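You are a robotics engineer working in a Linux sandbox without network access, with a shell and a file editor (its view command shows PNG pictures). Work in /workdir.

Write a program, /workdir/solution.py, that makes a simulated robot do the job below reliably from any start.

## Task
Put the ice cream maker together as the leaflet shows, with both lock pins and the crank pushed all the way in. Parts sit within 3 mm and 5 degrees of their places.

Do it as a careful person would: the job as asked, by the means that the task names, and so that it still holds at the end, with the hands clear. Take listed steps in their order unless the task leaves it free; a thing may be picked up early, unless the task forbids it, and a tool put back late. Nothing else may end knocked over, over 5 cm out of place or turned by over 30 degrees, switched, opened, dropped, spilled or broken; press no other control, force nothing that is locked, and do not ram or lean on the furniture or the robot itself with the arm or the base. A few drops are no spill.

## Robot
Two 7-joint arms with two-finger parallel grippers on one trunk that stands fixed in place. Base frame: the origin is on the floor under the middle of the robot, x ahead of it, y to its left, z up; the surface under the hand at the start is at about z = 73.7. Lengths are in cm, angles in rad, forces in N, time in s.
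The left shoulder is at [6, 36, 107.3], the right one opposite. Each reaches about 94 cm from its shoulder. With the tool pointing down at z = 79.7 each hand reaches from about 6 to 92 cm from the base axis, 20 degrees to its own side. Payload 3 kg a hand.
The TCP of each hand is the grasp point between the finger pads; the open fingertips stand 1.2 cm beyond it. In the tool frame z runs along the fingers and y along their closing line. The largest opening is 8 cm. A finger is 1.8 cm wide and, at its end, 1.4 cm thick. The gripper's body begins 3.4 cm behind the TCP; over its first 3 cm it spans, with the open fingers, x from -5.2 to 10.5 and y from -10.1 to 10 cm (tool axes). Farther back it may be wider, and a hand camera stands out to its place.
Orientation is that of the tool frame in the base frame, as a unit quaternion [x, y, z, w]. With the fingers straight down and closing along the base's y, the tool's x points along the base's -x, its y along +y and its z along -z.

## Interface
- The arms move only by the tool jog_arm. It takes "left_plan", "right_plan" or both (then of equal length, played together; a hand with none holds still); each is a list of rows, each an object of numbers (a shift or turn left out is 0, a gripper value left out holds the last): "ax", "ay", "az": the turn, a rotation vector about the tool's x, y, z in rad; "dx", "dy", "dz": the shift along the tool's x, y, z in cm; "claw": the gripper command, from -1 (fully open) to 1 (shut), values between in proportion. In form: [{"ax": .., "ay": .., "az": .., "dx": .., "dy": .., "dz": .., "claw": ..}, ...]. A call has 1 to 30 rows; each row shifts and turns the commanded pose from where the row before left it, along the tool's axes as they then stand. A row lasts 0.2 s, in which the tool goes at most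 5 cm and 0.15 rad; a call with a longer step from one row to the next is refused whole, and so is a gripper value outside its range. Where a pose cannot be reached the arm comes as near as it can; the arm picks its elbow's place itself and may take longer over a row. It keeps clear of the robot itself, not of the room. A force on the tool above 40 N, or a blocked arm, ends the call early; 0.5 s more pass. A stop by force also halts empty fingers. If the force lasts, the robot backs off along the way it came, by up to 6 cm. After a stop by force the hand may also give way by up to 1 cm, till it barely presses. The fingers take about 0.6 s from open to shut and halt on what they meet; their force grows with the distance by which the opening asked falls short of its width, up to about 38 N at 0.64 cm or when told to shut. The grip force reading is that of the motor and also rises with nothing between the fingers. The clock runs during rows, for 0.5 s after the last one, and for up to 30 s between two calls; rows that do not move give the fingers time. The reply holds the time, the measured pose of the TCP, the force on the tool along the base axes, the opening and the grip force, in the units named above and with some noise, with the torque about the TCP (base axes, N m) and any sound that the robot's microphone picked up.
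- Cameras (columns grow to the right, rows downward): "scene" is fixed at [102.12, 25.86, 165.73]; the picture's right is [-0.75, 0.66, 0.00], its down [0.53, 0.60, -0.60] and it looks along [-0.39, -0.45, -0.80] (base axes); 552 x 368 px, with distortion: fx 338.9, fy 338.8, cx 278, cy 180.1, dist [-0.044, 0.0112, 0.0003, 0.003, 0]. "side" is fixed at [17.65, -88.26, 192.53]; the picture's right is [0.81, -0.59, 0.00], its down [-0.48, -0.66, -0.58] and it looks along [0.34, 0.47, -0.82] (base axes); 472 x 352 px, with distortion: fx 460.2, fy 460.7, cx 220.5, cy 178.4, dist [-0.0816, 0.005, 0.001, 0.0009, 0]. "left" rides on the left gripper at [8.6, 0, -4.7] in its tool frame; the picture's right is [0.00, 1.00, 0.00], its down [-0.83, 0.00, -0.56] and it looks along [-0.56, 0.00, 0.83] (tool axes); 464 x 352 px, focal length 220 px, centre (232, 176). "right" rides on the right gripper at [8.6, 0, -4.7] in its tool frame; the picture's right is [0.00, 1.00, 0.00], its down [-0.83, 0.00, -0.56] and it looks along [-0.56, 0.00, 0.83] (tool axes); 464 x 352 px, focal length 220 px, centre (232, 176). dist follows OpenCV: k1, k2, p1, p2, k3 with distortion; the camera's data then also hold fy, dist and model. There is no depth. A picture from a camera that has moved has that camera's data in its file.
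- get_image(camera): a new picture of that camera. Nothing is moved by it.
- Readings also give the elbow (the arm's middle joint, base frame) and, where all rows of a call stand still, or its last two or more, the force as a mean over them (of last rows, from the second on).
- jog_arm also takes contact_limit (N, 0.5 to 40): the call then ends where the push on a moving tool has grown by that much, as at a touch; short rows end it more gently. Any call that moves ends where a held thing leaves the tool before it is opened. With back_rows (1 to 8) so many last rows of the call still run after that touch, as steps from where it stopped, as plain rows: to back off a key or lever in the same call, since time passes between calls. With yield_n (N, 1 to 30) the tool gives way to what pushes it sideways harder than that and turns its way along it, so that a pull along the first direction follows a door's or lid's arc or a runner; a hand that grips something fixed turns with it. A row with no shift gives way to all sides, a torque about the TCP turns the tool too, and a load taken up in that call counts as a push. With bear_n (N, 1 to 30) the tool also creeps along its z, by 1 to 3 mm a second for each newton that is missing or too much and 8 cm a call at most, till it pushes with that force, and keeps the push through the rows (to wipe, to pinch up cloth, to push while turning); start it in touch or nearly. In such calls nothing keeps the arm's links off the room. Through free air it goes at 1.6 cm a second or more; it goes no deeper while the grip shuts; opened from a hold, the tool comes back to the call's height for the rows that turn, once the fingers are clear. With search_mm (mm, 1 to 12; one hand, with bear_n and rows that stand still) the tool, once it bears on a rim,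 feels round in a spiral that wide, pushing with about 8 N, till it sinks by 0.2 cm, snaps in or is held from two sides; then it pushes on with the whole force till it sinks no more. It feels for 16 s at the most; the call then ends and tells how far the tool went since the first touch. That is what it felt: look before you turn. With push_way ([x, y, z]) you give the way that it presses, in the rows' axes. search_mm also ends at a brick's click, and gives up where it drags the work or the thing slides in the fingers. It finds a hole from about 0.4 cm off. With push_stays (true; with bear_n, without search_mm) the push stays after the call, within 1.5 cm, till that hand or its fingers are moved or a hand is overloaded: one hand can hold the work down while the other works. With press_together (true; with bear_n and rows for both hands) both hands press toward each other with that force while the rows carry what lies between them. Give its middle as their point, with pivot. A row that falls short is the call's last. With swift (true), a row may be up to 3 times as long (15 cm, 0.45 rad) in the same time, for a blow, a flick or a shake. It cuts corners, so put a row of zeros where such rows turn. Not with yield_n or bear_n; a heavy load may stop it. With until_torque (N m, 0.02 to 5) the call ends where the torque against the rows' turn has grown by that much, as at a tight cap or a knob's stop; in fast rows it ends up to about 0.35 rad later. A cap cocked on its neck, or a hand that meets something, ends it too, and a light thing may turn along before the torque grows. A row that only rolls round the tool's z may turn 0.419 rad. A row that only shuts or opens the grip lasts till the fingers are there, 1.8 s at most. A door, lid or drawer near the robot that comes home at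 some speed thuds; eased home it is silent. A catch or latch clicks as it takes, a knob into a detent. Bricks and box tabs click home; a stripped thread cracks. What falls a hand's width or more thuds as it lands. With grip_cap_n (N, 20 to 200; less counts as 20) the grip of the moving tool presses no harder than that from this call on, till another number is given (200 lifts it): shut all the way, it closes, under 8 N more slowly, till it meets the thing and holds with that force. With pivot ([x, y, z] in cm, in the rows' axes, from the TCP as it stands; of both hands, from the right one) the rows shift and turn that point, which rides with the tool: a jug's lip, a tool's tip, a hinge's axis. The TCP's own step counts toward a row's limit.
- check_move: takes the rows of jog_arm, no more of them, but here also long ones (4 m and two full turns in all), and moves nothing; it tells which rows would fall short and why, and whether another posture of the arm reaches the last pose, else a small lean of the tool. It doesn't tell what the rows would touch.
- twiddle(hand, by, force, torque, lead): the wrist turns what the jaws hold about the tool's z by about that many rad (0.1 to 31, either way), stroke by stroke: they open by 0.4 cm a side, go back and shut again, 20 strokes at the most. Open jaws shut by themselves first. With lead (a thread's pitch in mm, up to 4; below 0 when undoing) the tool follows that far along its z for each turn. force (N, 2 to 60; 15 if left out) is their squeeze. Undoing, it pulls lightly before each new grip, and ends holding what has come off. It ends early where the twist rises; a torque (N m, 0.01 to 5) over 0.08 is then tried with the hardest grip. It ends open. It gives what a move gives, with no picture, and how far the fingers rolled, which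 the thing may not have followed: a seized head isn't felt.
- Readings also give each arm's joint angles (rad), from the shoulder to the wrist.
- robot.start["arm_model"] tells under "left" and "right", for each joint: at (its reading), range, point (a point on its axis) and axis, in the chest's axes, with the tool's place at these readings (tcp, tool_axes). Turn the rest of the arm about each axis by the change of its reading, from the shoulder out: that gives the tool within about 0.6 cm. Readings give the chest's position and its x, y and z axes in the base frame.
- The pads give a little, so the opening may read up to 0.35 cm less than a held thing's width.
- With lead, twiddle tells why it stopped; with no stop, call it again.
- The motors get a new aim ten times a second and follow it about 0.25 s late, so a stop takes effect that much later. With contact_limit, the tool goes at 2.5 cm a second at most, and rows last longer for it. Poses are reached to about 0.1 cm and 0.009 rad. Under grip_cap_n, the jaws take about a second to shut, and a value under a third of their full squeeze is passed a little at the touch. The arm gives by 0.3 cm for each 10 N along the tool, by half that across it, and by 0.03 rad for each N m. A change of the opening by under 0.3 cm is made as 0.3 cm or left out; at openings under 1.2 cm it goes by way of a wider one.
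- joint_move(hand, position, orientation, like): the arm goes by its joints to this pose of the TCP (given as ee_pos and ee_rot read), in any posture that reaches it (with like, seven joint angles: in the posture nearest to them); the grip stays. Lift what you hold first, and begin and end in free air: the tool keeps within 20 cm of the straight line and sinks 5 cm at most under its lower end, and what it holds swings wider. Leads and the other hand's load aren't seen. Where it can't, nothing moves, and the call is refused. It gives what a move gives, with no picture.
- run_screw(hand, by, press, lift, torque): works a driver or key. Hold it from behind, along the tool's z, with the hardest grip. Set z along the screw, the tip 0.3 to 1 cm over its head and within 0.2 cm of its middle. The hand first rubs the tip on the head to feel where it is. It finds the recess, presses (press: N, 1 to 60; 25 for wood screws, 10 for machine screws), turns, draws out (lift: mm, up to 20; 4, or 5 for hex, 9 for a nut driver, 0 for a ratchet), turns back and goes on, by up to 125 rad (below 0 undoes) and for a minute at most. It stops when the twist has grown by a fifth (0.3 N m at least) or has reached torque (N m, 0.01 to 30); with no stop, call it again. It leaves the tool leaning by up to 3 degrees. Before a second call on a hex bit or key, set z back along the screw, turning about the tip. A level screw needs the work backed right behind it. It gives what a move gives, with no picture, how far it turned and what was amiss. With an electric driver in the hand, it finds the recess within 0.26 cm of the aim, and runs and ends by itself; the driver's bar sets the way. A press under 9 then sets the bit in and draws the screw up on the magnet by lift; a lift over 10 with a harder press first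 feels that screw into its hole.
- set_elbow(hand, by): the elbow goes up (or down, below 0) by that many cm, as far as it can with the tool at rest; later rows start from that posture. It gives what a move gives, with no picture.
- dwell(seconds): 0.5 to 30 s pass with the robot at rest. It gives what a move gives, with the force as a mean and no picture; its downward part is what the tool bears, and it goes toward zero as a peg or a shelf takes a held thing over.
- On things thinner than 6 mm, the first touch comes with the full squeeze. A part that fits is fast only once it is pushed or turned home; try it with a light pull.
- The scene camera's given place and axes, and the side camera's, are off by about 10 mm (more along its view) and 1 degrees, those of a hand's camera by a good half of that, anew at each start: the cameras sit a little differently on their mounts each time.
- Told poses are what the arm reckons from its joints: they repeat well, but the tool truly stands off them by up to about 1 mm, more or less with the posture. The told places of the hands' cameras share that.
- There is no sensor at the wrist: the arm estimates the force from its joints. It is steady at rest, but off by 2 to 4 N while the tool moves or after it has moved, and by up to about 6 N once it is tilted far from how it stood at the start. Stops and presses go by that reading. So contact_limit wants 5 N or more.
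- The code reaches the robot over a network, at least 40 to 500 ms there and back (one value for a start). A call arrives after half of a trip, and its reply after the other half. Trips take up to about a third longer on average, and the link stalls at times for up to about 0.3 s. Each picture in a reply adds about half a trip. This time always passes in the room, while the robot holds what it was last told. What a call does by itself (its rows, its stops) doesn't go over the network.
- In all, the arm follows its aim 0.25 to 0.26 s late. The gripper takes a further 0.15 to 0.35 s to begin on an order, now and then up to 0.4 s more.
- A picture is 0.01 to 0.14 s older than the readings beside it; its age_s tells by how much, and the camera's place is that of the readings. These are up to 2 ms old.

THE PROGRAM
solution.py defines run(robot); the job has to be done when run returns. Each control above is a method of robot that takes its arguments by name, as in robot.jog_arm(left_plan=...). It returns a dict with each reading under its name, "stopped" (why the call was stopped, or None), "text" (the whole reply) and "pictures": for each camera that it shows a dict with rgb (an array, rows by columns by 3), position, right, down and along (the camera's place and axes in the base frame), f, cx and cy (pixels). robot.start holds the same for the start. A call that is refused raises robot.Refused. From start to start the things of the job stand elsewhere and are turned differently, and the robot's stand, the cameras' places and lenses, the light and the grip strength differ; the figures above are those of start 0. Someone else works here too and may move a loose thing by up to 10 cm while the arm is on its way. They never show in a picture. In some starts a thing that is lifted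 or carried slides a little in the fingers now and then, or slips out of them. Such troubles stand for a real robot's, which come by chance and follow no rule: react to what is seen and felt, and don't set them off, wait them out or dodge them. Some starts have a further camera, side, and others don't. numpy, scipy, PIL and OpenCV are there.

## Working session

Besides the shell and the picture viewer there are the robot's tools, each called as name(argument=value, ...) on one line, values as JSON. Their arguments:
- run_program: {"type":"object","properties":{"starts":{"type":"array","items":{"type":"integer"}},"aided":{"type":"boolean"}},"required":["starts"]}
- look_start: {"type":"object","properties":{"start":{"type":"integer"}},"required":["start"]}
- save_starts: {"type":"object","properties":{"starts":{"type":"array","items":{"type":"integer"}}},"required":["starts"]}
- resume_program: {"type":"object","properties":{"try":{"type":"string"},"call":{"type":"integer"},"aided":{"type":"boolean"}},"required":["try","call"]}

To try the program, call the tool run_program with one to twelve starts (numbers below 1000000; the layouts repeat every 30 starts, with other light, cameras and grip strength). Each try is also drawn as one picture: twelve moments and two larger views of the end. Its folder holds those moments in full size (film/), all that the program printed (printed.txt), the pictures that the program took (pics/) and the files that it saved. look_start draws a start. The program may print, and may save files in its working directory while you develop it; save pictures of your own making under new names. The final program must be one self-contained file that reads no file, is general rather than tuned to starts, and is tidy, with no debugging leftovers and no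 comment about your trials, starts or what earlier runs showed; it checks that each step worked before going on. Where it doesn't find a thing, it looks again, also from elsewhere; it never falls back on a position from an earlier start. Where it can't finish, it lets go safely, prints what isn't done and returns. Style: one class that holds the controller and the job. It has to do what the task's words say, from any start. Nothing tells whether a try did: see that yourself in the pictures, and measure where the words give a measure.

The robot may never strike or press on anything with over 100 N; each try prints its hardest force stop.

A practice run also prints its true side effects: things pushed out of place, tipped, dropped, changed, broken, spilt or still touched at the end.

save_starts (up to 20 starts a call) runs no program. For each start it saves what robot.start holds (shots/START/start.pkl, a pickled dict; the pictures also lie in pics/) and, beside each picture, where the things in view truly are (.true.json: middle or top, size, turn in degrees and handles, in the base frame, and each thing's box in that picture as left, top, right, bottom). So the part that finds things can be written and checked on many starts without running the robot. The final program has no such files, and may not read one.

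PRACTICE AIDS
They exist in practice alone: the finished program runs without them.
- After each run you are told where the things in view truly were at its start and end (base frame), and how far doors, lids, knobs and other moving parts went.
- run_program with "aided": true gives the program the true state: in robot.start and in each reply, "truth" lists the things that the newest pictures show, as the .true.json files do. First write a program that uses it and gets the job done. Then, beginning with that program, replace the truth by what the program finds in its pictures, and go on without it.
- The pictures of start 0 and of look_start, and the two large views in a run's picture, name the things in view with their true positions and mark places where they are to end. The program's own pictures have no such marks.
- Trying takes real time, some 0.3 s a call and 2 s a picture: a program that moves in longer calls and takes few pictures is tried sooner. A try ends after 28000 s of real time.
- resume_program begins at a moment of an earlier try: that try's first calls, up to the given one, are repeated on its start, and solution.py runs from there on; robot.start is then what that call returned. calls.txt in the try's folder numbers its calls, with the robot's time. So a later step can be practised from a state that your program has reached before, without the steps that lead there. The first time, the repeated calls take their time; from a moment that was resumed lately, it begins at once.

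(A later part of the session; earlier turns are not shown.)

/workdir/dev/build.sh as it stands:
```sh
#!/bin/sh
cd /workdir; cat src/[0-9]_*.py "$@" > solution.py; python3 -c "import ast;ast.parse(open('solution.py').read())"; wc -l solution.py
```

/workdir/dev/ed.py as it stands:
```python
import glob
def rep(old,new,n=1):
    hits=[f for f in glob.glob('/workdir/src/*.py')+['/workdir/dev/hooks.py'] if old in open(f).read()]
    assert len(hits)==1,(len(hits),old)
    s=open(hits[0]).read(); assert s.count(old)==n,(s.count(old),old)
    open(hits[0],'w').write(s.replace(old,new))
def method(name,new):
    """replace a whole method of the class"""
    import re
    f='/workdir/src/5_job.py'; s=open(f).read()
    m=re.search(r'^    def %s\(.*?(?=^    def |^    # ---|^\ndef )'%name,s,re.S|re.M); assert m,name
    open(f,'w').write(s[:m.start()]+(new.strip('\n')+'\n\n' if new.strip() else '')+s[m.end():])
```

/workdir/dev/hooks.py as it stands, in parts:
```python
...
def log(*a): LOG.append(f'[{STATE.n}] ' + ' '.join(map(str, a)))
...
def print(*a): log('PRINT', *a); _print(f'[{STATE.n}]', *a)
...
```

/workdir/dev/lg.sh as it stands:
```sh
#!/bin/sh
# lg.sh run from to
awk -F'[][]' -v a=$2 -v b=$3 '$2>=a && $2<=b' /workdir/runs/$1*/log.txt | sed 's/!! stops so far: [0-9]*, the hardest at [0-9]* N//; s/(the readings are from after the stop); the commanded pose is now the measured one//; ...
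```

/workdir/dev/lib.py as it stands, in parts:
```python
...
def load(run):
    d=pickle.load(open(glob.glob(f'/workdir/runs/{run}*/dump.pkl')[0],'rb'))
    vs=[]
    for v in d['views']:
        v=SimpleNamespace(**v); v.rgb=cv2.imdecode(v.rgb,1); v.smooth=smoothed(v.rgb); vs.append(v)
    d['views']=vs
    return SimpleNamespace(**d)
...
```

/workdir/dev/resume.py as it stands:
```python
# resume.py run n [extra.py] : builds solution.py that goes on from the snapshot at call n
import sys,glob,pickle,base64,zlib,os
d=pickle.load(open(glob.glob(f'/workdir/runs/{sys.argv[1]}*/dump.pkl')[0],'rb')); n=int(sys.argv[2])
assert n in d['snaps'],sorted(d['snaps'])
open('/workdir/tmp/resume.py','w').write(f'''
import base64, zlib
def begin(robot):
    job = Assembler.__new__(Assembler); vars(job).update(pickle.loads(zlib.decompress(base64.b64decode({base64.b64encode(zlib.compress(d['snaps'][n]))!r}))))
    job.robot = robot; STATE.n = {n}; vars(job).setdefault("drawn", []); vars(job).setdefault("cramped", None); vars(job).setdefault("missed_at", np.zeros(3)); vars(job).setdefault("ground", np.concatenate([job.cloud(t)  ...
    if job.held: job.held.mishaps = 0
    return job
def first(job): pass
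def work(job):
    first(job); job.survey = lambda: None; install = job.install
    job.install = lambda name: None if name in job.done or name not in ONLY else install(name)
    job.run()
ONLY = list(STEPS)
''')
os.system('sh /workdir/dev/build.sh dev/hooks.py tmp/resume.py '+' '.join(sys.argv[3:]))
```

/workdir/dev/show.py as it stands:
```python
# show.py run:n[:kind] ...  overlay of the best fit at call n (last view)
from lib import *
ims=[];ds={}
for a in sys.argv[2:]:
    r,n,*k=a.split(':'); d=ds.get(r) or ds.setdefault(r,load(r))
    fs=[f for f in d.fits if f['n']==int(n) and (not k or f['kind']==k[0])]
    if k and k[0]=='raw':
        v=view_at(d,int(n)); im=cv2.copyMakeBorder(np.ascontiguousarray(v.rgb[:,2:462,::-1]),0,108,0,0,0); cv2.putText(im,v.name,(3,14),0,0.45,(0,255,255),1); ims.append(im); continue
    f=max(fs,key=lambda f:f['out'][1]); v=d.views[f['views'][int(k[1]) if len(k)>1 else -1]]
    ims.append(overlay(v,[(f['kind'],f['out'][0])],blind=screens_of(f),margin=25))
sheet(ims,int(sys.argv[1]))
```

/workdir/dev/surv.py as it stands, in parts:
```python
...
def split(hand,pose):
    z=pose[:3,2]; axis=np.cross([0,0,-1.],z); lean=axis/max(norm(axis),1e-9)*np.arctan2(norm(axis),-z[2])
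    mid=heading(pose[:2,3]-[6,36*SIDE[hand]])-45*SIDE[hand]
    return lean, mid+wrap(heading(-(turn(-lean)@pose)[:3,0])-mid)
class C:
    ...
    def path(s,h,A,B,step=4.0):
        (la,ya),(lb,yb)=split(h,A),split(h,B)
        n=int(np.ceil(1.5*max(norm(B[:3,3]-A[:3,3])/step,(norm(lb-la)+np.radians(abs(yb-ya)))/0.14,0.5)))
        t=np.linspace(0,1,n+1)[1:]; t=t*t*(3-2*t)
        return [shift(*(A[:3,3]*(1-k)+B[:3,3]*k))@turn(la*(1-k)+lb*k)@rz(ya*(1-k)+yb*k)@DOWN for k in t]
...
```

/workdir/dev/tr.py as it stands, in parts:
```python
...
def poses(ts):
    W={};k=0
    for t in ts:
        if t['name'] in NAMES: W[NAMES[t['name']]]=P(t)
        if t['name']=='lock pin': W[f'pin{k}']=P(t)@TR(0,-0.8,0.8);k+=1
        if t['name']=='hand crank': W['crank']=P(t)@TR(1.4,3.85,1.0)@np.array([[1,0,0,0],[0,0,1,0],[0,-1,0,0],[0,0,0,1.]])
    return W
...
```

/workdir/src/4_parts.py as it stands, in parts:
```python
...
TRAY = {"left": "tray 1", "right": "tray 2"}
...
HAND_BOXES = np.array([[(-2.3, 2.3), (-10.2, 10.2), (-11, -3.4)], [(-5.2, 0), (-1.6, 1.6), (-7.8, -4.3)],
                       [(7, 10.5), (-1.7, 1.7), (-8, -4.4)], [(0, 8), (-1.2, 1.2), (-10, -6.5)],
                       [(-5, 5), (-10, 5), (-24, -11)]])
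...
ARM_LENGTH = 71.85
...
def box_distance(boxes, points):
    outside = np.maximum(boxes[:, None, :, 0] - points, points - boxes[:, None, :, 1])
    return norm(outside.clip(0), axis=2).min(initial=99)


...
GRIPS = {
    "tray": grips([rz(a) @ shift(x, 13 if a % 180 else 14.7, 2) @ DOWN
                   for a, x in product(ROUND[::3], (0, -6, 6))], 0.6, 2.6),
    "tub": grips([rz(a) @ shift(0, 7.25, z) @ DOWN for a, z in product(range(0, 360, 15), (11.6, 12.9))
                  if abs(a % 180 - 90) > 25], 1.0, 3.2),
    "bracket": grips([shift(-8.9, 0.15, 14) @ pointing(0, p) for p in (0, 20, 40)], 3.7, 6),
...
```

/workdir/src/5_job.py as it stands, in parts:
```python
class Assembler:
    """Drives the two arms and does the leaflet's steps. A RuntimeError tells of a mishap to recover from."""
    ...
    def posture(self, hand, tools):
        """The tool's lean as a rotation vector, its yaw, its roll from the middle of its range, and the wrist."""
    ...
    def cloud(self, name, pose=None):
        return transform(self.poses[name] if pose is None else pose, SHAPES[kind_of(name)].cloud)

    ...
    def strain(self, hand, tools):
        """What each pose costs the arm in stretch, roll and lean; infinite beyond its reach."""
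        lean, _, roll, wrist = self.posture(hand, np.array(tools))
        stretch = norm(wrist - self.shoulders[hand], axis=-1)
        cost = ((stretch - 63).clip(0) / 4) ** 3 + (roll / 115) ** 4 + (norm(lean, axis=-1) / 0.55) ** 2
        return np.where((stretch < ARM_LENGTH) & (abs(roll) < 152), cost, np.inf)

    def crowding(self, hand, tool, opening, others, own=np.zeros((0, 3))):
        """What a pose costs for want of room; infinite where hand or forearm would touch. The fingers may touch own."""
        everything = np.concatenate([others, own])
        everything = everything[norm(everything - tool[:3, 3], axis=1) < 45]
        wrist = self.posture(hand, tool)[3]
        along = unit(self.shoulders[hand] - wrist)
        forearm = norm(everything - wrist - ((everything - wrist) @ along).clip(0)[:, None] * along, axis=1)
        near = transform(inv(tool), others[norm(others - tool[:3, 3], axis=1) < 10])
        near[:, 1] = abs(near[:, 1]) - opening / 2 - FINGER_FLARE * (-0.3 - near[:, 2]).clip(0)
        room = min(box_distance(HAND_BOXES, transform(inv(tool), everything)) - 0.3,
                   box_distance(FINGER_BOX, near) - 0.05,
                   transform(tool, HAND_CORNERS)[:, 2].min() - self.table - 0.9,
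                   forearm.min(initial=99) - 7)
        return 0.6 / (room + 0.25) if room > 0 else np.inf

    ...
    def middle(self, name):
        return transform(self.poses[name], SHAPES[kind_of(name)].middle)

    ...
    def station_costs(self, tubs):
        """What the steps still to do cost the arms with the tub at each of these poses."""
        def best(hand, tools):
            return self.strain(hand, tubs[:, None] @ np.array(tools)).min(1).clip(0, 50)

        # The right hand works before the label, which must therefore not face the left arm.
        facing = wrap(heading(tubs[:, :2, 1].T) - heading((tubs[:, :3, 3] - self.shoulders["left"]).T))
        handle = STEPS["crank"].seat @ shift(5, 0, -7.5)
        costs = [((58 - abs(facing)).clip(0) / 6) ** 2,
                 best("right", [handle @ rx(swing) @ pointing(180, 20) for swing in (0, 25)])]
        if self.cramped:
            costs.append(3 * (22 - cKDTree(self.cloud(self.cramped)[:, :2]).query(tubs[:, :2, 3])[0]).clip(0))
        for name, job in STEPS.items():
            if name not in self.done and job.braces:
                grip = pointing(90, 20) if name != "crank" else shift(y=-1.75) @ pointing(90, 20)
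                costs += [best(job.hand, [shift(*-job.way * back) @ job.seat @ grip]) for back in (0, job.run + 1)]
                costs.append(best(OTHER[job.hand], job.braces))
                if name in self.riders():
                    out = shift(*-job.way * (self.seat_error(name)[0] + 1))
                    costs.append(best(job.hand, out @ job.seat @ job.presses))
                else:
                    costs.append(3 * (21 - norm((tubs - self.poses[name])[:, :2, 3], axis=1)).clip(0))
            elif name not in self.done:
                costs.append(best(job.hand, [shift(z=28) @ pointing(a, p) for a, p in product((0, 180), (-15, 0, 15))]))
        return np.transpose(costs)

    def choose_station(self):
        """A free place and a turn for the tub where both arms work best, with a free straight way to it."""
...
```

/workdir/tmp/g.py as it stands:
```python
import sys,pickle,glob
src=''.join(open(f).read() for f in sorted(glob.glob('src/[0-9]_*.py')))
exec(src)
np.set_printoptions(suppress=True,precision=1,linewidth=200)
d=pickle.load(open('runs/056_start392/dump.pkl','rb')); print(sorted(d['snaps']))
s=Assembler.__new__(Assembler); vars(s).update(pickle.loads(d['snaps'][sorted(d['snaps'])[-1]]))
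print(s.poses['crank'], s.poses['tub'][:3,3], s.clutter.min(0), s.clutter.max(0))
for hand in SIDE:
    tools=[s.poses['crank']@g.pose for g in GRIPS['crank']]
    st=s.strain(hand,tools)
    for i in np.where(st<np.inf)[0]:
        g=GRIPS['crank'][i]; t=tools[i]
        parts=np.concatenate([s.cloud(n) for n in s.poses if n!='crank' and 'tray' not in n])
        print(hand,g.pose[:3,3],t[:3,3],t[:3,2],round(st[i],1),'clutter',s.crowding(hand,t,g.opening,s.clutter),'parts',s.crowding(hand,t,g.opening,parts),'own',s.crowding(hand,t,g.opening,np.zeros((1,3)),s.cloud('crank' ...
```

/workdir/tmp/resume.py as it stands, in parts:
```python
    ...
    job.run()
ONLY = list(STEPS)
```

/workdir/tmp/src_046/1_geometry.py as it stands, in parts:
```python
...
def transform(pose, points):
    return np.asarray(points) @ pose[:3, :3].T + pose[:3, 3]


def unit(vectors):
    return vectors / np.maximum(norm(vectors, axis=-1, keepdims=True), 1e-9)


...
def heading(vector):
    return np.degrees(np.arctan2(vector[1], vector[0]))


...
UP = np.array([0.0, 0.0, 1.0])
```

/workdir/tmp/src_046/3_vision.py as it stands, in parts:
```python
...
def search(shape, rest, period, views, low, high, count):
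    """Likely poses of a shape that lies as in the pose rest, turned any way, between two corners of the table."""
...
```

```bash
cd /workdir; sh dev/lg.sh 058_start392 460 510 215 | grep -v '^\[[0-9]*\] \. '; sed -i 's/056_start/058_start/' tmp/g.py; python3 tmp/g.py
```

```text
[461] refit ok crank n=1 v=2 share 0.48 moved 0.07 err [-0.07 -0. 0. ] yaw 0.2 tilt 91.9/2
[463] UNWIND right [-0.726, -0.836, 0.433, 2.613, 0.333, 1.326, -0.508] [-0.147, -0.756, -0.037, 2.627, -0.021, 1.264, -0.164] []
[463] grip crank None
[463] PRINT crank: no hand could get at the crank
[470] refit ok framed tub n=1 v=2 share 0.40 moved 0.11 err [ 0.03 0.04 -0.11] yaw 0.3 tilt 0.0/0
[470] ATTEMPT crank t=1140.7
[470] SLIDE [66.03 -4.86] -54 -> [ 61.53 -19.86] -70 [ 0. 0.5 12.4 0.4 0.4 0.6 0. ]
[475] refit ok framed tub n=1 v=1 share 0.53 moved 0.10 err [ 0.07 0.04 -0.02] yaw -0.0 tilt 0.0/0
[477] refit ok framed tub n=1 v=1 share 0.54 moved 0.13 err [-0.04 0.08 0.03] yaw -0.4 tilt 0.0/0
[486] refit ok framed tub n=1 v=2 share 0.44 moved 0.30 err [ 0.13 0.02 -0.06] yaw -0.1 tilt 0.0/0
[486] SLIDE [ 62.13 -19.48] -67 -> [ 60.63 -19.48] -70 [ 0. 0.5 10.5 0.4 0.4 0.6 0. ]
[490] refit ok framed tub n=1 v=1 share 0.47 moved 0.06 err [ 0.1 0.02 -0.02] yaw -0.3 tilt 0.0/0
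[492] refit ok framed tub n=1 v=1 share 0.50 moved 0.05 err [0.08 0.07 0. ] yaw -0.8 tilt 0.0/0
[502] refit ok framed tub n=1 v=2 share 0.44 moved 0.19 err [ 0.08 0.09 -0.05] yaw 0.5 tilt 0.0/0
[507] refit ok crank n=1 v=2 share 0.47 moved 0.04 err [-0.04 0. 0.01] yaw 0.1 tilt 91.7/2
[508] grip crank None
[508] PRINT crank: no hand could get at the crank
[418, 470, 515, 528, 540, 552, 565, 577, 589, 602]
[[ -0.7  -0.    0.7  87.4]
 [ -0.7   0.   -0.7 -14. ]
 [ -0.   -1.   -0.   74.8]
 [  0.    0.    0.    1. ]] [ 61.4 -19.2  74. ] [ 94.5 -31.6  77.7] [100.9 -21.3  88.3]
right [ 0.3 -0.6 -1.8] [ 86.  -13.   75.5] [ 0.4 -0.5 -0.8] 12.7 clutter inf parts inf own inf
right [ 0.3 -0.6 -1.8] [ 86.  -13.   75.5] [ 0.4 -0.5 -0.8] 12.0 clutter 0.606450698982204 parts inf own inf
right [ 3.3 -0.5 -7.5] [ 80.  -10.7  75.5] [-0.  0. -1.] 6.5 clutter 0.15645004681853183 parts inf own 0.21331612608729947
right [ 3.3 -0.6 -7.5] [ 80.  -10.7  75.7] [ 0.1  0.1 -1. ] 1.6 clutter 0.17812567563892268 parts inf own 0.23741397679180787
right [ 3.3 -0.7 -7.5] [ 80.  -10.7  75.8] [ 0.2  0.3 -0.9] 0.6 clutter 0.399977550761221 parts inf own 0.399977550761221
right [ 3.3 -0.7 -7.5] [ 80.  -10.7  75.8] [ 0.4  0.4 -0.9] 0.9 clutter inf parts inf own inf
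right [ 3.3 -0.7 -7.5] [ 80.  -10.7  75.8] [ 0.5  0.5 -0.8] 1.6 clutter inf parts inf own inf
right [-3. -1.  0.] [ 89.7 -12.   75.9] [ 0.5  0.5 -0.8] 9.6 clutter inf parts inf own inf
```

```bash
cd /workdir; cat > tmp/e.py <<'EOF'
import sys; sys.path.insert(0,'dev')
from ed import *
rep('''            costs.append(3 * (22 - cKDTree(self.cloud(self.cramped)[:, :2]).query(tubs[:, :2, 3])[0]).clip(0))
''','''            spot = self.middle(self.cramped)
            lane = np.linspace(spot, min(self.shoulders.values(), key=lambda shoulder: norm(shoulder - spot)), 40)
            costs.append(3 * (18 - cKDTree(lane[:, :2]).query(tubs[:, :2, 3])[0]).clip(0))
''')
EOF
python3 tmp/e.py; python3 dev/resume.py 058_start392 470
```

```text
1721 solution.py
```

resume_program(try="058_start392", call=470, aided=true)

```text
start 392: the program ran to its end; ended at 1429 s after 122 calls; force stops 0; side effects: none; picture: runs/059_start392/film.png
truly, at the start (base frame, cm): ice cream tub middle [76.1, -14.1, 81.7], turned -180.0 degrees; cream can middle [72.7, 19.9, 80.1], turned 171.0 degrees; dasher middle [72.0, 8.3, 81.8], turned -108.0 degrees; can cover middle [89.5, 15.3, 76.0], turned -108.0 degrees; drive gear middle [85.8, 3.9, 75.3], turned -108.0 degrees; gear frame middle [73.7, -48.9, 77.6], turned 63.0 degrees; lock pin middle [57.6, -34.0, 75.5], turned -104.0 degrees; lock pin middle [56.2, -39.8, 75.5], turned -104.0 degrees; hand crank middle [59.7, -45.6, 75.7], turned -104.0 degrees; gear tray middle [64.0, -44.3, 74.9], turned -104.0 degrees
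truly, at the end (base frame, cm): ice cream tub middle [66.0, -4.9, 81.7], turned -54.0 degrees; cream can middle [66.1, -5.0, 80.7], turned 175.0 degrees; can cover middle [66.1, -5.0, 86.6], turned 108.0 degrees; drive gear middle [66.0, -5.0, 88.4], turned -99.0 degrees; gear frame middle [66.0, -4.8, 89.8], turned -54.0 degrees; lock pin middle [60.5, 1.2, 88.1], turned -54.0 degrees; lock pin middle [70.0, -12.0, 88.1], turned -54.0 degrees; hand crank middle [85.9, -10.2, 75.0], turned -138.0 degrees
[475] crank: no hand could get at the crank
[488] crank: no hand could get at the crank
[500] crank: no hand could get at the crank
[513] crank: no hand could get at the crank
[525] crank: no hand could get at the crank
[538] crank: no hand could get at the crank
[550] crank: no hand could get at the crank
[563] crank: no hand could get at the crank
[575] crank: no hand could get at the crank
[588] crank: no hand could get at the crank
[588] Stopped: the crank could not be fitted. Not done: crank
END can [0.1 0. -1. ] 0; cov [0.1 0. 4.9] 0; gea [0.1 -0.1 6.7] 0; fra [-0.1 0.1 8.1] 0; pin [8.1 -0.9 6.4] 9; cra [16. 13. -6.7] 2
cpu 13 pics 38 done 7 MB 306
```

```bash
cd /workdir; sed -i 's/058_start/059_start/' tmp/g.py; cat >> tmp/g.py <<'EOF'
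print(s.cramped, s.ground.min(0), s.ground.max(0)); 
for t in TRAY.values(): print(s.poses[t][:2,3],heading(s.poses[t][:,0]))
g=s.choose_station(); print(g[:2,3],heading(g[:,0]),s.station_costs(np.array([s.poses['tub'],g])))
EOF
python3 tmp/g.py | tail -6
```

```text
right [-3. -1.  0.] [ 89.7 -12.   75.9] [ 0.5  0.5 -0.8] 9.4 clutter inf parts inf own inf
crank [ 45.7 -60.6] [99.3 29.6]
[80.9 12.3] 71.9912555089786
[ 63.5 -44.1] 76.02617471048588
[66.  -4.9] -59.99999999999999 [[ 0.   0.9 20.5  0.4  0.4  0.6  0. ]
 [ 0.   0.5 20.5  0.4  0.4  0.6  0. ]]
```

```bash
cd /workdir; cat > tmp/e.py <<'EOF'
import sys; sys.path.insert(0,'dev')
from ed import *
rep('''        along = unit(self.shoulders[hand] - wrist)
''','''        # The forearm's rise toward the elbow is kept in reserve, for a part that is otherwise out of reach.
        rise = np.sqrt((ARM_LENGTH - norm(self.shoulders[hand] - wrist)) / 90) if self.cramped else 0
        along = unit(unit(self.shoulders[hand] - wrist) + rise * UP)
''')
EOF
python3 tmp/e.py; python3 tmp/g.py | tail -13 | head -8; python3 dev/resume.py 058_start392 470
```

```text
right [ 0.3 -0.6 -1.8] [ 86.  -13.   75.6] [ 0.4 -0.5 -0.8] 12.6 clutter inf parts inf own inf
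right [ 0.3 -0.6 -1.8] [ 86.  -13.   75.6] [ 0.4 -0.5 -0.8] 11.9 clutter 0.5975606153639258 parts inf own inf
right [ 3.3 -0.5 -7.5] [ 80.  -10.7  75.5] [-0.  0. -1.] 6.3 clutter 0.15480547784594684 parts inf own 0.21331612608729839
right [ 3.3 -0.6 -7.5] [ 80.  -10.7  75.7] [ 0.1  0.1 -1. ] 1.6 clutter 0.17909239456872494 parts inf own 0.23741397679180795
right [ 3.3 -0.7 -7.5] [ 80.  -10.7  75.8] [ 0.2  0.3 -0.9] 0.6 clutter 0.4051855286987487 parts inf own 0.4051855286987487
right [ 3.3 -0.7 -7.5] [ 80.  -10.7  75.8] [ 0.4  0.4 -0.9] 0.9 clutter inf parts inf own inf
right [ 3.3 -0.7 -7.5] [ 80.  -10.7  75.8] [ 0.5  0.5 -0.8] 1.6 clutter inf parts inf own inf
right [-3. -1.  0.] [ 89.7 -12.   75.9] [ 0.5  0.5 -0.8] 9.4 clutter inf parts inf own inf
1723 solution.py
```

resume_program(try="058_start392", call=470, aided=true)

```text
start 392: the program ran to its end; ended at 1428 s after 122 calls; force stops 0; side effects: none; picture: runs/060_start392/film.png
truly, at the start (base frame, cm): ice cream tub middle [76.1, -14.1, 81.7], turned -180.0 degrees; cream can middle [72.7, 19.9, 80.1], turned 171.0 degrees; dasher middle [72.0, 8.3, 81.8], turned -108.0 degrees; can cover middle [89.5, 15.3, 76.0], turned -108.0 degrees; drive gear middle [85.8, 3.9, 75.3], turned -108.0 degrees; gear frame middle [73.7, -48.9, 77.6], turned 63.0 degrees; lock pin middle [57.6, -34.0, 75.5], turned -104.0 degrees; lock pin middle [56.2, -39.8, 75.5], turned -104.0 degrees; hand crank middle [59.7, -45.6, 75.7], turned -104.0 degrees; gear tray middle [64.0, -44.3, 74.9], turned -104.0 degrees
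truly, at the end (base frame, cm): ice cream tub middle [66.0, -4.9, 81.7], turned -54.0 degrees; cream can middle [66.1, -5.0, 80.7], turned 175.0 degrees; can cover middle [66.1, -5.0, 86.6], turned 108.0 degrees; drive gear middle [66.0, -5.0, 88.4], turned -99.0 degrees; gear frame middle [66.0, -4.8, 89.8], turned -54.0 degrees; lock pin middle [60.5, 1.2, 88.1], turned -54.0 degrees; lock pin middle [70.0, -12.0, 88.1], turned -54.0 degrees; hand crank middle [85.9, -10.2, 75.0], turned -138.0 degrees
[475] crank: no hand could get at the crank
[488] crank: no hand could get at the crank
[500] crank: no hand could get at the crank
[513] crank: no hand could get at the crank
[525] crank: no hand could get at the crank
[538] crank: no hand could get at the crank
[550] crank: no hand could get at the crank
[563] crank: no hand could get at the crank
[575] crank: no hand could get at the crank
[588] crank: no hand could get at the crank
[588] Stopped: the crank could not be fitted. Not done: crank
END can [0.1 0. -1. ] 0; cov [0.1 0. 4.9] 0; gea [0.1 -0.1 6.7] 0; fra [-0.1 0.1 8.1] 0; pin [-8.2 -0.9 6.4] 16; pin [8.1 -0.9 6.4] 9; cra [16. 13. -6.7] 2
cpu 12 pics 38 done 7 MB 303
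```

```bash
cd /workdir; cat > tmp/g2.py <<'EOF'
import sys,pickle,glob
src=''.join(open(f).read() for f in sorted(glob.glob('src/[0-9]_*.py')))
exec(src)
np.set_printoptions(suppress=True,precision=1,linewidth=200)
for r in ('059','058'):
  d=pickle.load(open(f'runs/{r}_start392/dump.pkl','rb'))
  s=Assembler.__new__(Assembler); vars(s).update(pickle.loads(d['snaps'][sorted(d['snaps'])[-1]]))
  hand='right'
  tools=[s.poses['crank']@g.pose for g in GRIPS['crank']]
  st=s.strain(hand,tools)
  for i in np.where(st<7)[0][:3]:
    g=GRIPS['crank'][i]; t=tools[i]
    wrist=s.posture(hand,t)[3]; print(r,t[:3,3],wrist,norm(wrist-s.shoulders[hand]))
    for n in s.poses:
        c=s.cloud(n)
        if n!='crank' and s.crowding(hand,t,g.opening,c)==np.inf:
            along=unit(s.shoulders[hand]-wrist)
            print('   ',n,'box',box_distance(HAND_BOXES, transform(inv(t), c)),'fore',norm(c - wrist - ((c - wrist) @ along).clip(0)[:, None] * along, axis=1).min(), 'near',norm(c-t[:3,3],axis=1).min())
EOF
python3 tmp/g2.py
```

```text
059 [ 80.  -10.7  75.5] [ 72.  -14.   96.3] 70.38329043489341
    tub box 0.0 fore 7.213848711214998 near 8.165039626496192
    frame box 1.9199282512366176 fore 4.862355413884196 near 14.282388719005205
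059 [ 80.  -10.7  75.7] [ 69.3 -16.   94.7] 67.51593156978929
    tub box 0.0 fore 6.235984215907775 near 8.157664933982273
    cover box 0.015282828736626897 fore 10.942292435481257 near 14.399925511611931
    frame box 0.0 fore 4.790464933425851 near 14.174233704562058
    pin 1 box 0.665483873314038 fore 6.642586266588605 near 14.640591126995966
059 [ 80.  -10.7  75.8] [ 66.8 -17.5  92.6] 65.15956931499426
    tub box 0.0 fore 6.466879341466686 near 8.153864373863563
    can box 0.0 fore 10.845018456217522 near 11.14263521037535
    cover box 0.0 fore 10.336532053345094 near 14.336397886296657
    frame box 0.0 fore 6.161268506905933 near 14.098244107621996
    pin 1 box 0.48485321348596955 fore 5.941995550793174 near 14.561870791444703
058 [ 80.  -10.7  75.5] [ 72.1 -14.   96.3] 70.46886225427319
    frame box 10.28698411437358 fore 5.411467513242936 near 23.317969434688077
058 [ 80.  -10.7  75.7] [ 69.4 -16.   94.8] 67.59631366646654
    frame box 9.68322939186304 fore 3.5338517037327164 near 23.237644043495802
058 [ 80.  -10.7  75.8] [ 66.9 -17.6  92.7] 65.22986376406978
    tub box 1.1895245232529528 fore 5.979385063102368 near 13.458368332095949
    can box 4.404665170497374 fore 6.842157964039041 near 16.538450143001352
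    dasher box 5.062785293404255 fore 3.9873730291631904 near 17.33994868762596
    cover box 5.7300868384847865 fore 5.795397524391023 near 18.64592650795699
    gear box 7.199023109755864 fore 4.4181683695129115 near 22.192900939573722
    frame box 6.272757104012788 fore 1.1309237253452957 near 23.181301387090578
```

```bash
cd /workdir; cat > tmp/e.py <<'EOF'
import sys; sys.path.insert(0,'dev')
from ed import *
rep('''            spot = self.middle(self.cramped)
            lane = np.linspace(spot, min(self.shoulders.values(), key=lambda shoulder: norm(shoulder - spot)), 40)
            costs.append(3 * (18 - cKDTree(lane[:, :2]).query(tubs[:, :2, 3])[0]).clip(0))
''','''            costs.append(3 * (22 - cKDTree(self.cloud(self.cramped)[:, :2]).query(tubs[:, :2, 3])[0]).clip(0))
''')
rep('wrist)) / 90)','wrist)) / 55)')
EOF
python3 tmp/e.py; python3 dev/resume.py 058_start392 470
```

```text
1721 solution.py
```

resume_program(try="058_start392", call=470, aided=true)

```text
start 392: the program ran to its end; ended at 1527 s after 144 calls; force stops 0; side effects: none; picture: runs/061_start392/film.png
truly, at the start (base frame, cm): ice cream tub middle [76.1, -14.1, 81.7], turned -180.0 degrees; cream can middle [72.7, 19.9, 80.1], turned 171.0 degrees; dasher middle [72.0, 8.3, 81.8], turned -108.0 degrees; can cover middle [89.5, 15.3, 76.0], turned -108.0 degrees; drive gear middle [85.8, 3.9, 75.3], turned -108.0 degrees; gear frame middle [73.7, -48.9, 77.6], turned 63.0 degrees; lock pin middle [57.6, -34.0, 75.5], turned -104.0 degrees; lock pin middle [56.2, -39.8, 75.5], turned -104.0 degrees; hand crank middle [59.7, -45.6, 75.7], turned -104.0 degrees; gear tray middle [64.0, -44.3, 74.9], turned -104.0 degrees
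truly, at the end (base frame, cm): ice cream tub middle [61.3, -20.3, 81.7], turned -67.0 degrees; cream can middle [61.4, -20.4, 80.7], turned 162.0 degrees; can cover middle [61.4, -20.4, 86.6], turned 95.0 degrees; drive gear middle [61.3, -20.3, 88.4], turned -112.0 degrees; gear frame middle [61.3, -20.2, 89.8], turned -67.0 degrees; lock pin middle [57.4, -13.1, 88.1], turned -68.0 degrees; lock pin middle [63.6, -28.1, 88.1], turned -68.0 degrees; hand crank middle [65.0, -29.0, 87.4], turned -67.0 degrees
END can [0.1 0.1 -1. ] 0; cov [0.1 0.1 4.9] 0; gea [-0.  0.  6.7] 0; fra [-0.1 0.  8.1] 0; pin [-8.2 -0.8 6.4] 15; pin [8.1 -0.9 6.4] 10; cra [9.5 0. 5.7] 90
cpu 68 pics 30 done 8 MB 303
```

```bash
cd /workdir; python3 dev/resume.py 042_start310 303; sed -i 's/^ONLY = list(STEPS)/ONLY = ["pin 1"]/' solution.py
```

```text
1721 solution.py
```

resume_program(try="042_start310", call=303, aided=true)

```text
start 310: the program ran to its end; ended at 944 s after 173 calls; force stops 0; side effects: none; picture: runs/062_start310/film.png
truly, at the start (base frame, cm): ice cream tub middle [79.3, 14.1, 82.2], turned 26.0 degrees; cream can middle [66.7, 47.6, 80.6], turned 8.0 degrees; dasher middle [67.7, 37.6, 82.3], turned -84.0 degrees; can cover middle [81.3, 48.9, 76.5], turned 142.0 degrees; drive gear middle [82.1, 39.2, 75.8], turned -84.0 degrees; gear frame middle [83.6, -18.9, 78.1], turned 108.0 degrees; lock pin middle [63.6, -12.9, 76.0], turned -78.0 degrees; lock pin middle [64.8, -18.8, 76.0], turned -78.0 degrees; hand crank middle [70.5, -22.5, 76.2], turned -78.0 degrees; gear tray middle [73.8, -19.5, 75.4], turned -78.0 degrees
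truly, at the end (base frame, cm): ice cream tub middle [64.9, 21.5, 82.2], turned -50.0 degrees; cream can middle [65.1, 21.5, 81.2], turned 18.0 degrees; dasher middle [65.0, 21.5, 83.3], turned -140.0 degrees; can cover middle [65.0, 21.4, 87.1], turned 92.0 degrees; drive gear middle [65.0, 21.5, 88.9], turned -164.0 degrees; gear frame middle [64.9, 21.5, 90.3], turned -50.0 degrees; lock pin middle [63.6, -12.8, 76.0], turned -77.0 degrees; lock pin middle [69.3, 14.6, 88.6], turned 128.0 degrees; hand crank middle [70.5, -22.4, 76.2], turned -78.0 degrees
[379] pin 1: no hand could get at the pin 1
END can [0.1 0.2 -1. ] 0; das [0.1 0.1 1.1] 0; cov [0.1 0. 4.9] 0; gea [0.1 0.1 6.7] 0; fra [0. 0. 8.1] 0; pin [25.4 -23.  -6.2] 11; pin [8.1 -1.1 6.4] 151; cra [37.2 -23.9 -6. ] 0
cpu 13 pics 35 done 6 MB 312
```

```bash
cd /workdir; sh dev/lg.sh 062_start310 313 420 215 | grep -v 'look_at\|park\|>settle\|>brace'
```

```text
[313] . r push_in>aim>travel>move 25 t 633.7 [69.31 -4.97 92.44] F [ 3. -1. 3.] w 1.46 33.8 j 0.6 
[314] held pin n=10 v=1 share 0.28 moved 0.17 err [ 0.03 -0.24 0.52] yaw -2.3 tilt 14.7/15 inhand [-1.14 -0.02 1.23] short 4.70 askew 0
[315] . r push_in>aim>move 3 t 635.5 [63.05 -0.53 94.53] F [ 1. -1. -2.] w 1.46 33.9 j 0.7 
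[316] held pin n=10 v=1 share 0.21 moved 0.26 err [0.33 0.26 0.39] yaw -3.5 tilt 15.1/18 inhand [-1.61 0.05 1.55] short 4.20 askew 1
[316] refit ok framed tub n=1 v=2 share 0.45 moved 0.04 err [ 0.08 0.06 -0.08] yaw -0.3 tilt 0.0/0 short 4.23
[317] . r push_in>aim>move 5 t 638.0 [66.42 -2.58 89.73] F [-0. 1. 1.] w 1.46 34.6 j 0.6 
[318] held pin n=10 v=1 share 0.27 moved 0.12 err [0.52 0.64 0.27] yaw -3.5 tilt 14.8/18 inhand [-1.64 -0.06 1.57] short 3.94 askew 1
[321] . r push_in>start_in>feel 24 t 645.2 [67.49 -1.13 89.69] F [ 1. -1. -1.] w 1.46 34.5 j 0.6 {'cl': 13.2} Fo [1. 5. 0.] [72.69, 6.97, 89.54] !! stopped in row 20 (right hand): the force on the tool changed by as
[322] held pin n=10 v=1 share 0.27 moved 0.05 err [0.54 0.59 0.24] yaw -3.4 tilt 15.1/21 inhand [-1.67 -0.05 1.61] short 2.14 askew 0
[322] refit ok framed tub n=1 v=1 share 0.40 moved 0.32 err [-0.02 -0.07 -0.07] yaw -1.3 tilt 0.0/0 short 2.31
[323] . l push_in>push_home>push_on>feel 2 t 647.1 [72.64 6.85 89.53] F [ 3. 7. -1.] w 0.0 26.7 j 0.4 {'cl': 20} Fo [-1. -3. -0.] [67.45, -1.2, 89.72] 
[324] . r push_in>push_home>push_on>feel 8 t 649.5 [67.99 -0.97 89.94] F [ 0. -2. 1.] w 1.46 34.2 j 0.6 {'cl': 19.045594448975873} Fo [ 1. 4. -0.] [72.79, 7.09, 89.64] !! stopped in row 8 (right hand): the force on 
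[325] . r push_in>push_home>push_on>feel 1 t 650.5 [67.88 -1.05 89.93] F [-0. -1. 1.] w 1.46 34.2 j 0.6 {'cl': 20} Fo [ 1. 3. -0.] [72.8, 7.1, 89.64] 
[329] . l push_in>push_home>move 2 t 654.8 [72.64 6.88 89.43] F [3. 6. 1.] w 0.0 26.3 j 0.4 Fo [ 1. -5. 1.] [67.15, -1.62, 89.82] 
[330] . l push_in>push_home>push_on>feel 1 t 655.7 [72.57 6.71 89.39] F [3. 7. 0.] w 0.0 26.0 j 0.4 {'cl': 20} Fo [ 2. -5. 0.] [67.14, -1.64, 89.79] 
[331] . r push_in>push_home>push_on>feel 10 t 658.7 [67.89 -0.98 90.1 ] F [ 2. -4. 0.] w 1.46 34.1 j 0.6 {'cl': 18.857137439526447} Fo [2. 2. 0.] [72.7, 6.94, 89.45] !! stopped in row 10 (right hand): the force on t
[332] . r push_in>push_home>push_on>feel 1 t 659.6 [67.82 -1.16 90.01] F [ 1. -3. -1.] w 1.46 34.5 j 0.6 {'cl': 20} Fo [1. 2. 0.] [72.7, 6.93, 89.45] 
[334] . l push_in>push_home>move 1 t 661.7 [72.66 6.81 89.43] F [3. 6. 0.] w 0.0 26.3 j 0.4 Fo [ 3. -2. 1.] [67.26, -1.5, 90.33] 
[335] . l push_in>push_home>push_on>feel 1 t 662.6 [72.53 6.71 89.46] F [3. 6. 0.] w 0.0 26.3 j 0.4 {'cl': 20} Fo [ 2. -2. 1.] [67.27, -1.5, 90.34] 
[336] . r push_in>push_home>push_on>feel 9 t 665.2 [67.98 -0.82 90.64] F [ -8. -13. 9.] w 1.46 33.3 j 0.6 {'cl': 21.785400685289314} Fo [3. 7. 0.] [72.53, 6.73, 89.49] 
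[337] . l push_in>push_home>push_on>feel 1 t 666.1 [72.58 6.71 89.46] F [4. 8. 0.] w 0.0 26.5 j 0.4 {'cl': 20} Fo [ -8. -13. 9.] [67.99, -0.82, 90.64] 
[338] . r push_in>push_home>push_on>feel 11 t 668.1 [68.51 -0.51 91.1 ] F [-0. -1. 2.] w 1.48 33.7 j 0.6 {'cl': 8.0} Fo [1. 3. 0.] [72.58, 6.72, 89.47] !! stopped in row 7 (right hand): the force on the tool changed
[339] . r push_in>push_home>push_on>feel 1 t 669.1 [68.39 -0.54 91.05] F [1. 1. 1.] w 1.48 33.7 j 0.6 {'cl': 20} Fo [1. 3. 0.] [72.63, 6.71, 89.44] 
[343] . l push_in>push_home>move 1 t 673.2 [72.61 6.76 89.38] F [ 5. 7. -0.] w 0.0 26.8 j 0.4 Fo [ 4. -9. -0.] [67.93, -0.75, 89.21] 
[344] . l push_in>push_home>push_on>feel 1 t 674.1 [72.56 6.75 89.41] F [ 5. 6. -1.] w 0.0 26.7 j 0.4 {'cl': 20} Fo [ 4. -9. -0.] [67.92, -0.74, 89.21] 
[345] . r push_in>push_home>push_on>feel 11 t 677.1 [68.5 0.06 89.62] F [ 3. -3. -0.] w 1.49 33.6 j 0.6 {'cl': 16.57845806701776} Fo [ 2. 3. -0.] [72.67, 7.04, 89.51] !! stopped in row 11 (right hand): the force on 
[346] . r push_in>push_home>push_on>feel 1 t 678.0 [68.43 -0.03 89.62] F [ 4. -2. -0.] w 1.49 34.3 j 0.6 {'cl': 20} Fo [2. 2. 0.] [72.68, 7.05, 89.5] 
[349] . l push_in>push_home>move 2 t 681.2 [72.58 6.68 89.35] F [1. 3. 1.] w 0.0 26.3 j 0.4 Fo [ 4. -4. -2.] [67.44, -0.21, 89.85] 
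[350] . l push_in>push_home>push_on>feel 1 t 682.1 [72.58 6.69 89.36] F [1. 3. 1.] w 0.0 26.8 j 0.4 {'cl': 20} Fo [ 4. -5. -1.] [67.44, -0.21, 89.86] 
[351] . r push_in>push_home>push_on>feel 10 t 684.9 [68.33 0.76 90.11] F [ 2. -9. 1.] w 1.49 33.9 j 0.6 {'cl': 20.06811858285153} Fo [3. 5. 0.] [72.59, 6.8, 89.4] 
[352] . r push_in>push_home>push_on>feel 25 t 689.0 [69.32 1.96 90.08] F [ 2. -3. 0.] w 1.49 34.2 j 0.5 {'cl': 12} Fo [1. 4. 1.] [72.83, 7.19, 89.48] !! stopped in row 17 (right hand): the force on the tool changed 
[353] . r push_in>push_home>push_on>feel 1 t 690.0 [69.21 1.88 90.08] F [ 3. -2. -0.] w 1.49 34.1 j 0.6 {'cl': 20} Fo [1. 4. 1.] [72.83, 7.18, 89.47] 
[354] . l push_in>unbrace>move 4 t 691.7 [73.62 8.32 89.46] F [2. 4. 0.] w 0.0 27.1 j 0.4 Fo [ 3. -2. 0.] [69.2, 1.87, 90.08] 
[354] release short -1.13
[355] . r push_in>release>set_fingers 1 t 692.8 [69.19 1.88 90.07] F [ 2. -2. -0.] w 2.48 0.0 j 0.6 Fo [2. 4. 0.] [73.62, 8.3, 89.46] !! heard: thud
[356] . r push_in>release>move 5 t 694.5 [69.06 -0.1 93.95] F [ 1. -1. 0.] w 2.48 0.1 j 0.6 Fo [2. 5. 0.] [73.62, 8.29, 89.45] 
[362] refit ok framed tub n=1 v=2 share 0.52 moved 0.64 err [-0. 0. -0.14] yaw -0.6 tilt 0.0/0
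[362] refit FAIL pin n=7 v=2 share 0.02 moved 0.07 err [ 5.95 4.83 13.34] yaw 100.2 tilt 14.5/162
[362] INSPECT pin 1 False [-1.13 0.43 1.26] [-0.38 1.13 0.23]
[364] . l <lambda>>recover>move 1 t 715.2 [ 38.11 42.1 112.64] F [ 1. 1. -0.] w 0.0 26.4 j 0.2 
[365] . r <lambda>>recover>move 1 t 716.2 [ 64.86 2.01 100.99] F [ 1. -0. -0.] w 2.48 0.1 j 0.5 
[370] refit ok framed tub n=1 v=2 share 0.50 moved 0.02 err [-0. -0.01 -0.12] yaw -0.4 tilt 0.0/0
[370] ATTEMPT pin 1 t=729.2
[374] refit FAIL pin n=1 v=2 share 0.02 moved 0.23 err [ 5.88 5.02 13.33] yaw 100.1 tilt 14.5/162
[374] refit ok pin n=12 v=2 share 0.52 moved 0.32 err [-0.05 0.11 0.08] yaw 178.5 tilt 0.9/162
[378] refit ok pin n=1 v=2 share 0.54 moved 0.06 err [-0.06 0.11 0.03] yaw 178.5 tilt 1.4/162
[379] grip pin 1 None
[379] PRINT pin 1: no hand could get at the pin 1
[381] . l <lambda>>recover>move 1 t 754.6 [ 38.11 42.09 112.64] F [0. 0. 0.] w 0.0 26.8 j 0.2 
[382] . r <lambda>>recover>move 1 t 755.6 [ 38.1 -42.08 112.56] F [ 2. -2. 0.] w 2.48 0.1 j 0.3 
[386] refit ok framed tub n=1 v=2 share 0.48 moved 0.02 err [-0.01 0.01 -0.12] yaw -0.4 tilt 0.0/0
[386] ATTEMPT pin 1 t=764.0
[386] SLIDE [63.79 9.01] -33 -> [63.79 21.01] -50 [0.3 1.8 8.9 0.4 0.4 1.7 0. 0.6 0.5 1.6 0. 0.4 0.5 0.6 0. ]
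[388] UNWIND right [-0.709, -0.824, 0.421, 2.587, 0.307, 1.342, -0.489] [-0.14, -0.745, -0.033, 2.599, -0.031, 1.29, -0.159] []
[390] . l arrange_tub>slide_tub>take_hold>set_fingers 1 t 773.0 [ 38.11 42.09 112.64] F [0. 2. 0.] w 6.05 0.1 j 0.2 
[391] . l slide_tub>take_hold>travel>move 14 t 776.5 [56.48 14.07 97.5 ] F [1. 2. 1.] w 6.05 0.0 j 0.6 
[392] refit ok framed tub n=1 v=1 share 0.49 moved 0.13 err [ 0.04 -0.08 -0.04] yaw -0.3 tilt 0.0/0
[393] . l arrange_tub>slide_tub>take_hold>move 2 t 778.2 [56.46 13.87 92.59] F [-0. 1. 1.] w 6.05 0.0 j 0.6 
[394] refit ok framed tub n=1 v=1 share 0.52 moved 0.13 err [-0.05 0. -0. ] yaw -0.1 tilt 0.0/0
[396] . l arrange_tub>slide_tub>take_hold>creep 15 t 783.3 [56.36 14.04 88.66] F [1. 2. 1.] w 6.05 0.0 j 0.6 {'cl': 7} 
[397] . l arrange_tub>slide_tub>take_hold>set_fingers 1 t 785.1 [56.35 14.06 88.66] F [-0. 2. 1.] w 3.65 33.6 j 0.6 
[398] . l arrange_tub>slide_tub 30 t 791.9 [58.17 27.54 88.68] F [-2. -5. 3.] w 3.65 33.3 j 0.6 
[399] . l arrange_tub>slide_tub>set_fingers 1 t 793.6 [58.17 27.54 88.68] F [-0. 2. 0.] w 6.05 0.1 j 0.6 
[403] refit ok framed tub n=1 v=2 share 0.44 moved 0.19 err [ 0.01 0.01 -0.08] yaw -0.2 tilt 0.0/0
[403] SLIDE [63.71 20.41] -51 -> [65.21 21.91] -50 [0.6 3.4 5.9 0.7 0.4 1.9 0. 1.4 0.5 1.6 0. 0.7 1. 0.6 0. ]
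[405] . l arrange_tub>slide_tub>take_hold>set_fingers 1 t 801.5 [ 58.84 19.66 103.45] F [ 2. 2. -0.] w 6.05 0.0 j 0.6 
[406] . l slide_tub>take_hold>travel>move 16 t 805.5 [58.26 27.44 97.53] F [-0. -0. 1.] w 6.05 0.2 j 0.6 
[407] refit ok framed tub n=1 v=1 share 0.52 moved 0.08 err [-0.03 -0.04 -0.03] yaw 0.1 tilt 0.0/0
[408] . l arrange_tub>slide_tub>take_hold>move 2 t 807.2 [58.15 27.37 92.53] F [2. 1. 1.] w 6.05 0.0 j 0.6 
[409] refit ok framed tub n=1 v=1 share 0.54 moved 0.08 err [-0.04 0.04 -0.02] yaw -0.9 tilt 0.0/0
[411] . l arrange_tub>slide_tub>take_hold>creep 15 t 812.4 [58.27 27.44 88.62] F [-0. 1. 1.] w 6.05 0.2 j 0.6 {'cl': 7} 
[412] . l arrange_tub>slide_tub>take_hold>set_fingers 1 t 814.4 [58.26 27.44 88.63] F [-1. 1. 0.] w 3.65 33.9 j 0.6 
[413] . l arrange_tub>slide_tub 30 t 821.2 [59.4 28.65 88.64] F [-5. -2. 3.] w 3.65 33.9 j 0.6 
[414] . l arrange_tub>slide_tub>set_fingers 1 t 822.9 [59.4 28.65 88.63] F [1. 2. 1.] w 6.05 0.1 j 0.6 
[418] refit ok framed tub n=1 v=2 share 0.45 moved 0.11 err [ 0.07 0.03 -0.1 ] yaw -0.1 tilt 0.0/0
```

```bash
cd /workdir; cat > tmp/ps.py <<'EOF'
import glob,re,numpy as np
rows=[]
for d in sorted(glob.glob('runs/03[4-9]_*')+glob.glob('runs/04[0-6]_*')):
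    try: L=open(d+'/log.txt').read().split('\n')
    except: continue
    cur=[]
    for l in L:
        m=re.search(r'held pin n=\d+ v=1 share (\S+) moved \S+ err \[(.*?)\].*inhand \[(.*?)\]',l)
        if m: cur.append((float(m.group(1)),np.linalg.norm(np.array(m.group(2).split(),float))))
        if 'start_in>feel ' in l and cur:
            rows.append((cur[-1][0],d[5:],[c[0] for c in cur],round(cur[-1][1],2),'STOP' if 'stopped' in l else '')); cur=[]
        if 'grip pin' in l: cur=[]
rows.sort()
print(len(rows), np.percentile([r[0] for r in rows],[5,10,25,50,75]))
for r in rows[:22]: print(r)
print([r for r in rows[22:] if r[3]>0.3 or r[4]])
EOF
python3 tmp/ps.py; sh dev/lg.sh 042_start310 292 303 200; cd dev; python3 show.py 2 042_start310:303 062_start310:314 062_start310:318 062_start310:318:raw
```

```text
212 [0.33 0.35 0.39 0.42 0.46]
(0.23, '042_start310', [0.25, 0.26, 0.27, 0.23], np.float64(0.74), 'STOP')
(0.24, '042_start310', [0.33, 0.27, 0.21, 0.24], np.float64(0.74), 'STOP')
(0.3, '040_start270', [0.43, 0.35, 0.35, 0.3], np.float64(0.07), '')
(0.3, '043_start355', [0.3], np.float64(0.12), '')
(0.3, '045_start379', [0.34, 0.38, 0.35, 0.3], np.float64(0.09), '')
(0.31, '040_start270', [0.31], np.float64(0.24), 'STOP')
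(0.31, '042_start350', [0.49, 0.43, 0.41, 0.31], np.float64(0.05), '')
(0.31, '043_start356', [0.31], np.float64(0.11), '')
(0.32, '039_start266', [0.37, 0.36, 0.38, 0.32], np.float64(0.05), '')
(0.32, '045_start376', [0.33, 0.37, 0.35, 0.32], np.float64(0.06), '')
(0.33, '041_start315', [0.33], np.float64(0.07), '')
(0.33, '042_start310', [0.33], np.float64(0.1), '')
(0.33, '042_start350', [0.33], np.float64(0.3), 'STOP')
(0.33, '046_start387', [0.33], np.float64(0.13), '')
(0.34, '040_start272', [0.34], np.float64(0.12), '')
(0.34, '042_start320', [0.37, 0.42, 0.42, 0.34], np.float64(0.1), '')
(0.34, '044_start366', [0.3, 0.32, 0.38, 0.34], np.float64(0.05), '')
(0.34, '046_start387', [0.38, 0.37, 0.36, 0.34], np.float64(0.05), '')
(0.35, '039_start267', [0.35], np.float64(0.07), '')
(0.35, '041_start315', [0.28, 0.4, 0.41, 0.35], np.float64(0.1), '')
(0.35, '043_start356', [0.36, 0.43, 0.43, 0.35], np.float64(0.15), '')
(0.35, '044_start360', [0.42, 0.37, 0.43, 0.35], np.float64(0.08), '')
[(0.36, '040_start272', [0.35, 0.4, 0.39, 0.36], np.float64(0.06), 'STOP'), (0.37, '034_start262', [0.37], np.float64(0.1), 'STOP'), (0.39, '045_start374', [0.39], np.float64(0.13), 'STOP'), (0.41, '043_start351', [0.4, 0.4, 0.51, 0.41], np.float64(0.09), 'STOP'), (0.41, '046_start392', [0.41], np.float64(0.22), 'STOP'), (0.42, '034_start261', [0.35, 0.38, 0.4, 0.42], np.float64(0.09), 'STOP'), (0.42, '040_start275', [0.42], np.float64(0.15), 'STOP'), (0.42, '040_start278', [0.3, 0.39, 0.41, 0.42], np.float64(0.05), 'STOP'), (0.43, '044_start368', [0.43], np.float64(0.11), 'STOP'), (0.45, '041_start314', [0.41, 0.4, 0.37, 0.45], np.float64(0.12), 'STOP'), (0.46, '042_start311', [0.46], np.float64(0.08), 'STOP'), (0.52, '046_start383', [0.52], np.float64(0.1), 'STOP')]
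[292] . r pick>take_hold>travel>move 12 t 597.3 [ 61.57 -19.53 97.45] F [ 2. -2. 1.] w 3.2 0.1 j 0.4 
[293] refit ok pin n=1 v=1 share 0.46 moved 0.03 err [-0.01 0.01 -0.1 ] yaw 0.7 tilt 1.0/0
[294] . r pick>take_hold>move 6 t 599.5 [ 61.76 -19.42 80.43] F [-0. -3. 0.] w 3.2 0.0 j 0.2 
[295] refit ok pin n=1 v=1 share 0.51 moved 0.07 err [ 0.06 -0. -0.1 ] yaw 0.1 tilt 1.0/0
[296] . r pick>take_hold>settle>move 1 t 600.8 [ 61.85 -19.41 80.47] F [ 1. -4. -0.] w 3.2 0.0 j 0.2 
[297] . r pick>take_hold>settle 1 t 601.7 [ 61.84 -19.53 80.34] F [ 0. -3. 0.] w 3.2 0.0 j 0.2 
[298] . r pick>take_hold>settle 1 t 602.6 [ 61.87 -19.44 80.44] F [ 0. -4. 1.] w 3.2 0.1 j 0.2 
[299] . r pick>take_hold>creep 15 t 606.4 [ 62.64 -19.25 76.59] F [ 2. -0. 3.] w 3.2 0.2 j 0.2 {'cl': 7} 
[300] . r pick>take_hold>set_fingers 1 t 607.7 [ 62.63 -19.21 76.58] F [2. 0. 4.] w 1.48 34.1 j 0.2 
[301] . r pick>move 5 t 609.4 [ 62.59 -19.3 79.49] F [ 2. -1. -1.] w 1.48 34.0 j 0.2 
[302] . r pick>move 8 t 611.8 [ 62.68 -19.31 97.59] F [ 0. -0. -0.] w 1.46 33.7 j 0.4 
[303] held pin n=10 v=1 share 0.33 moved 0.08 err [-0.24 -0.09 0.59] yaw -2.9 tilt 0.7/17 inhand [-1.16 -0. 1.24] short 20.8 askew 43
[303] SEAT
```

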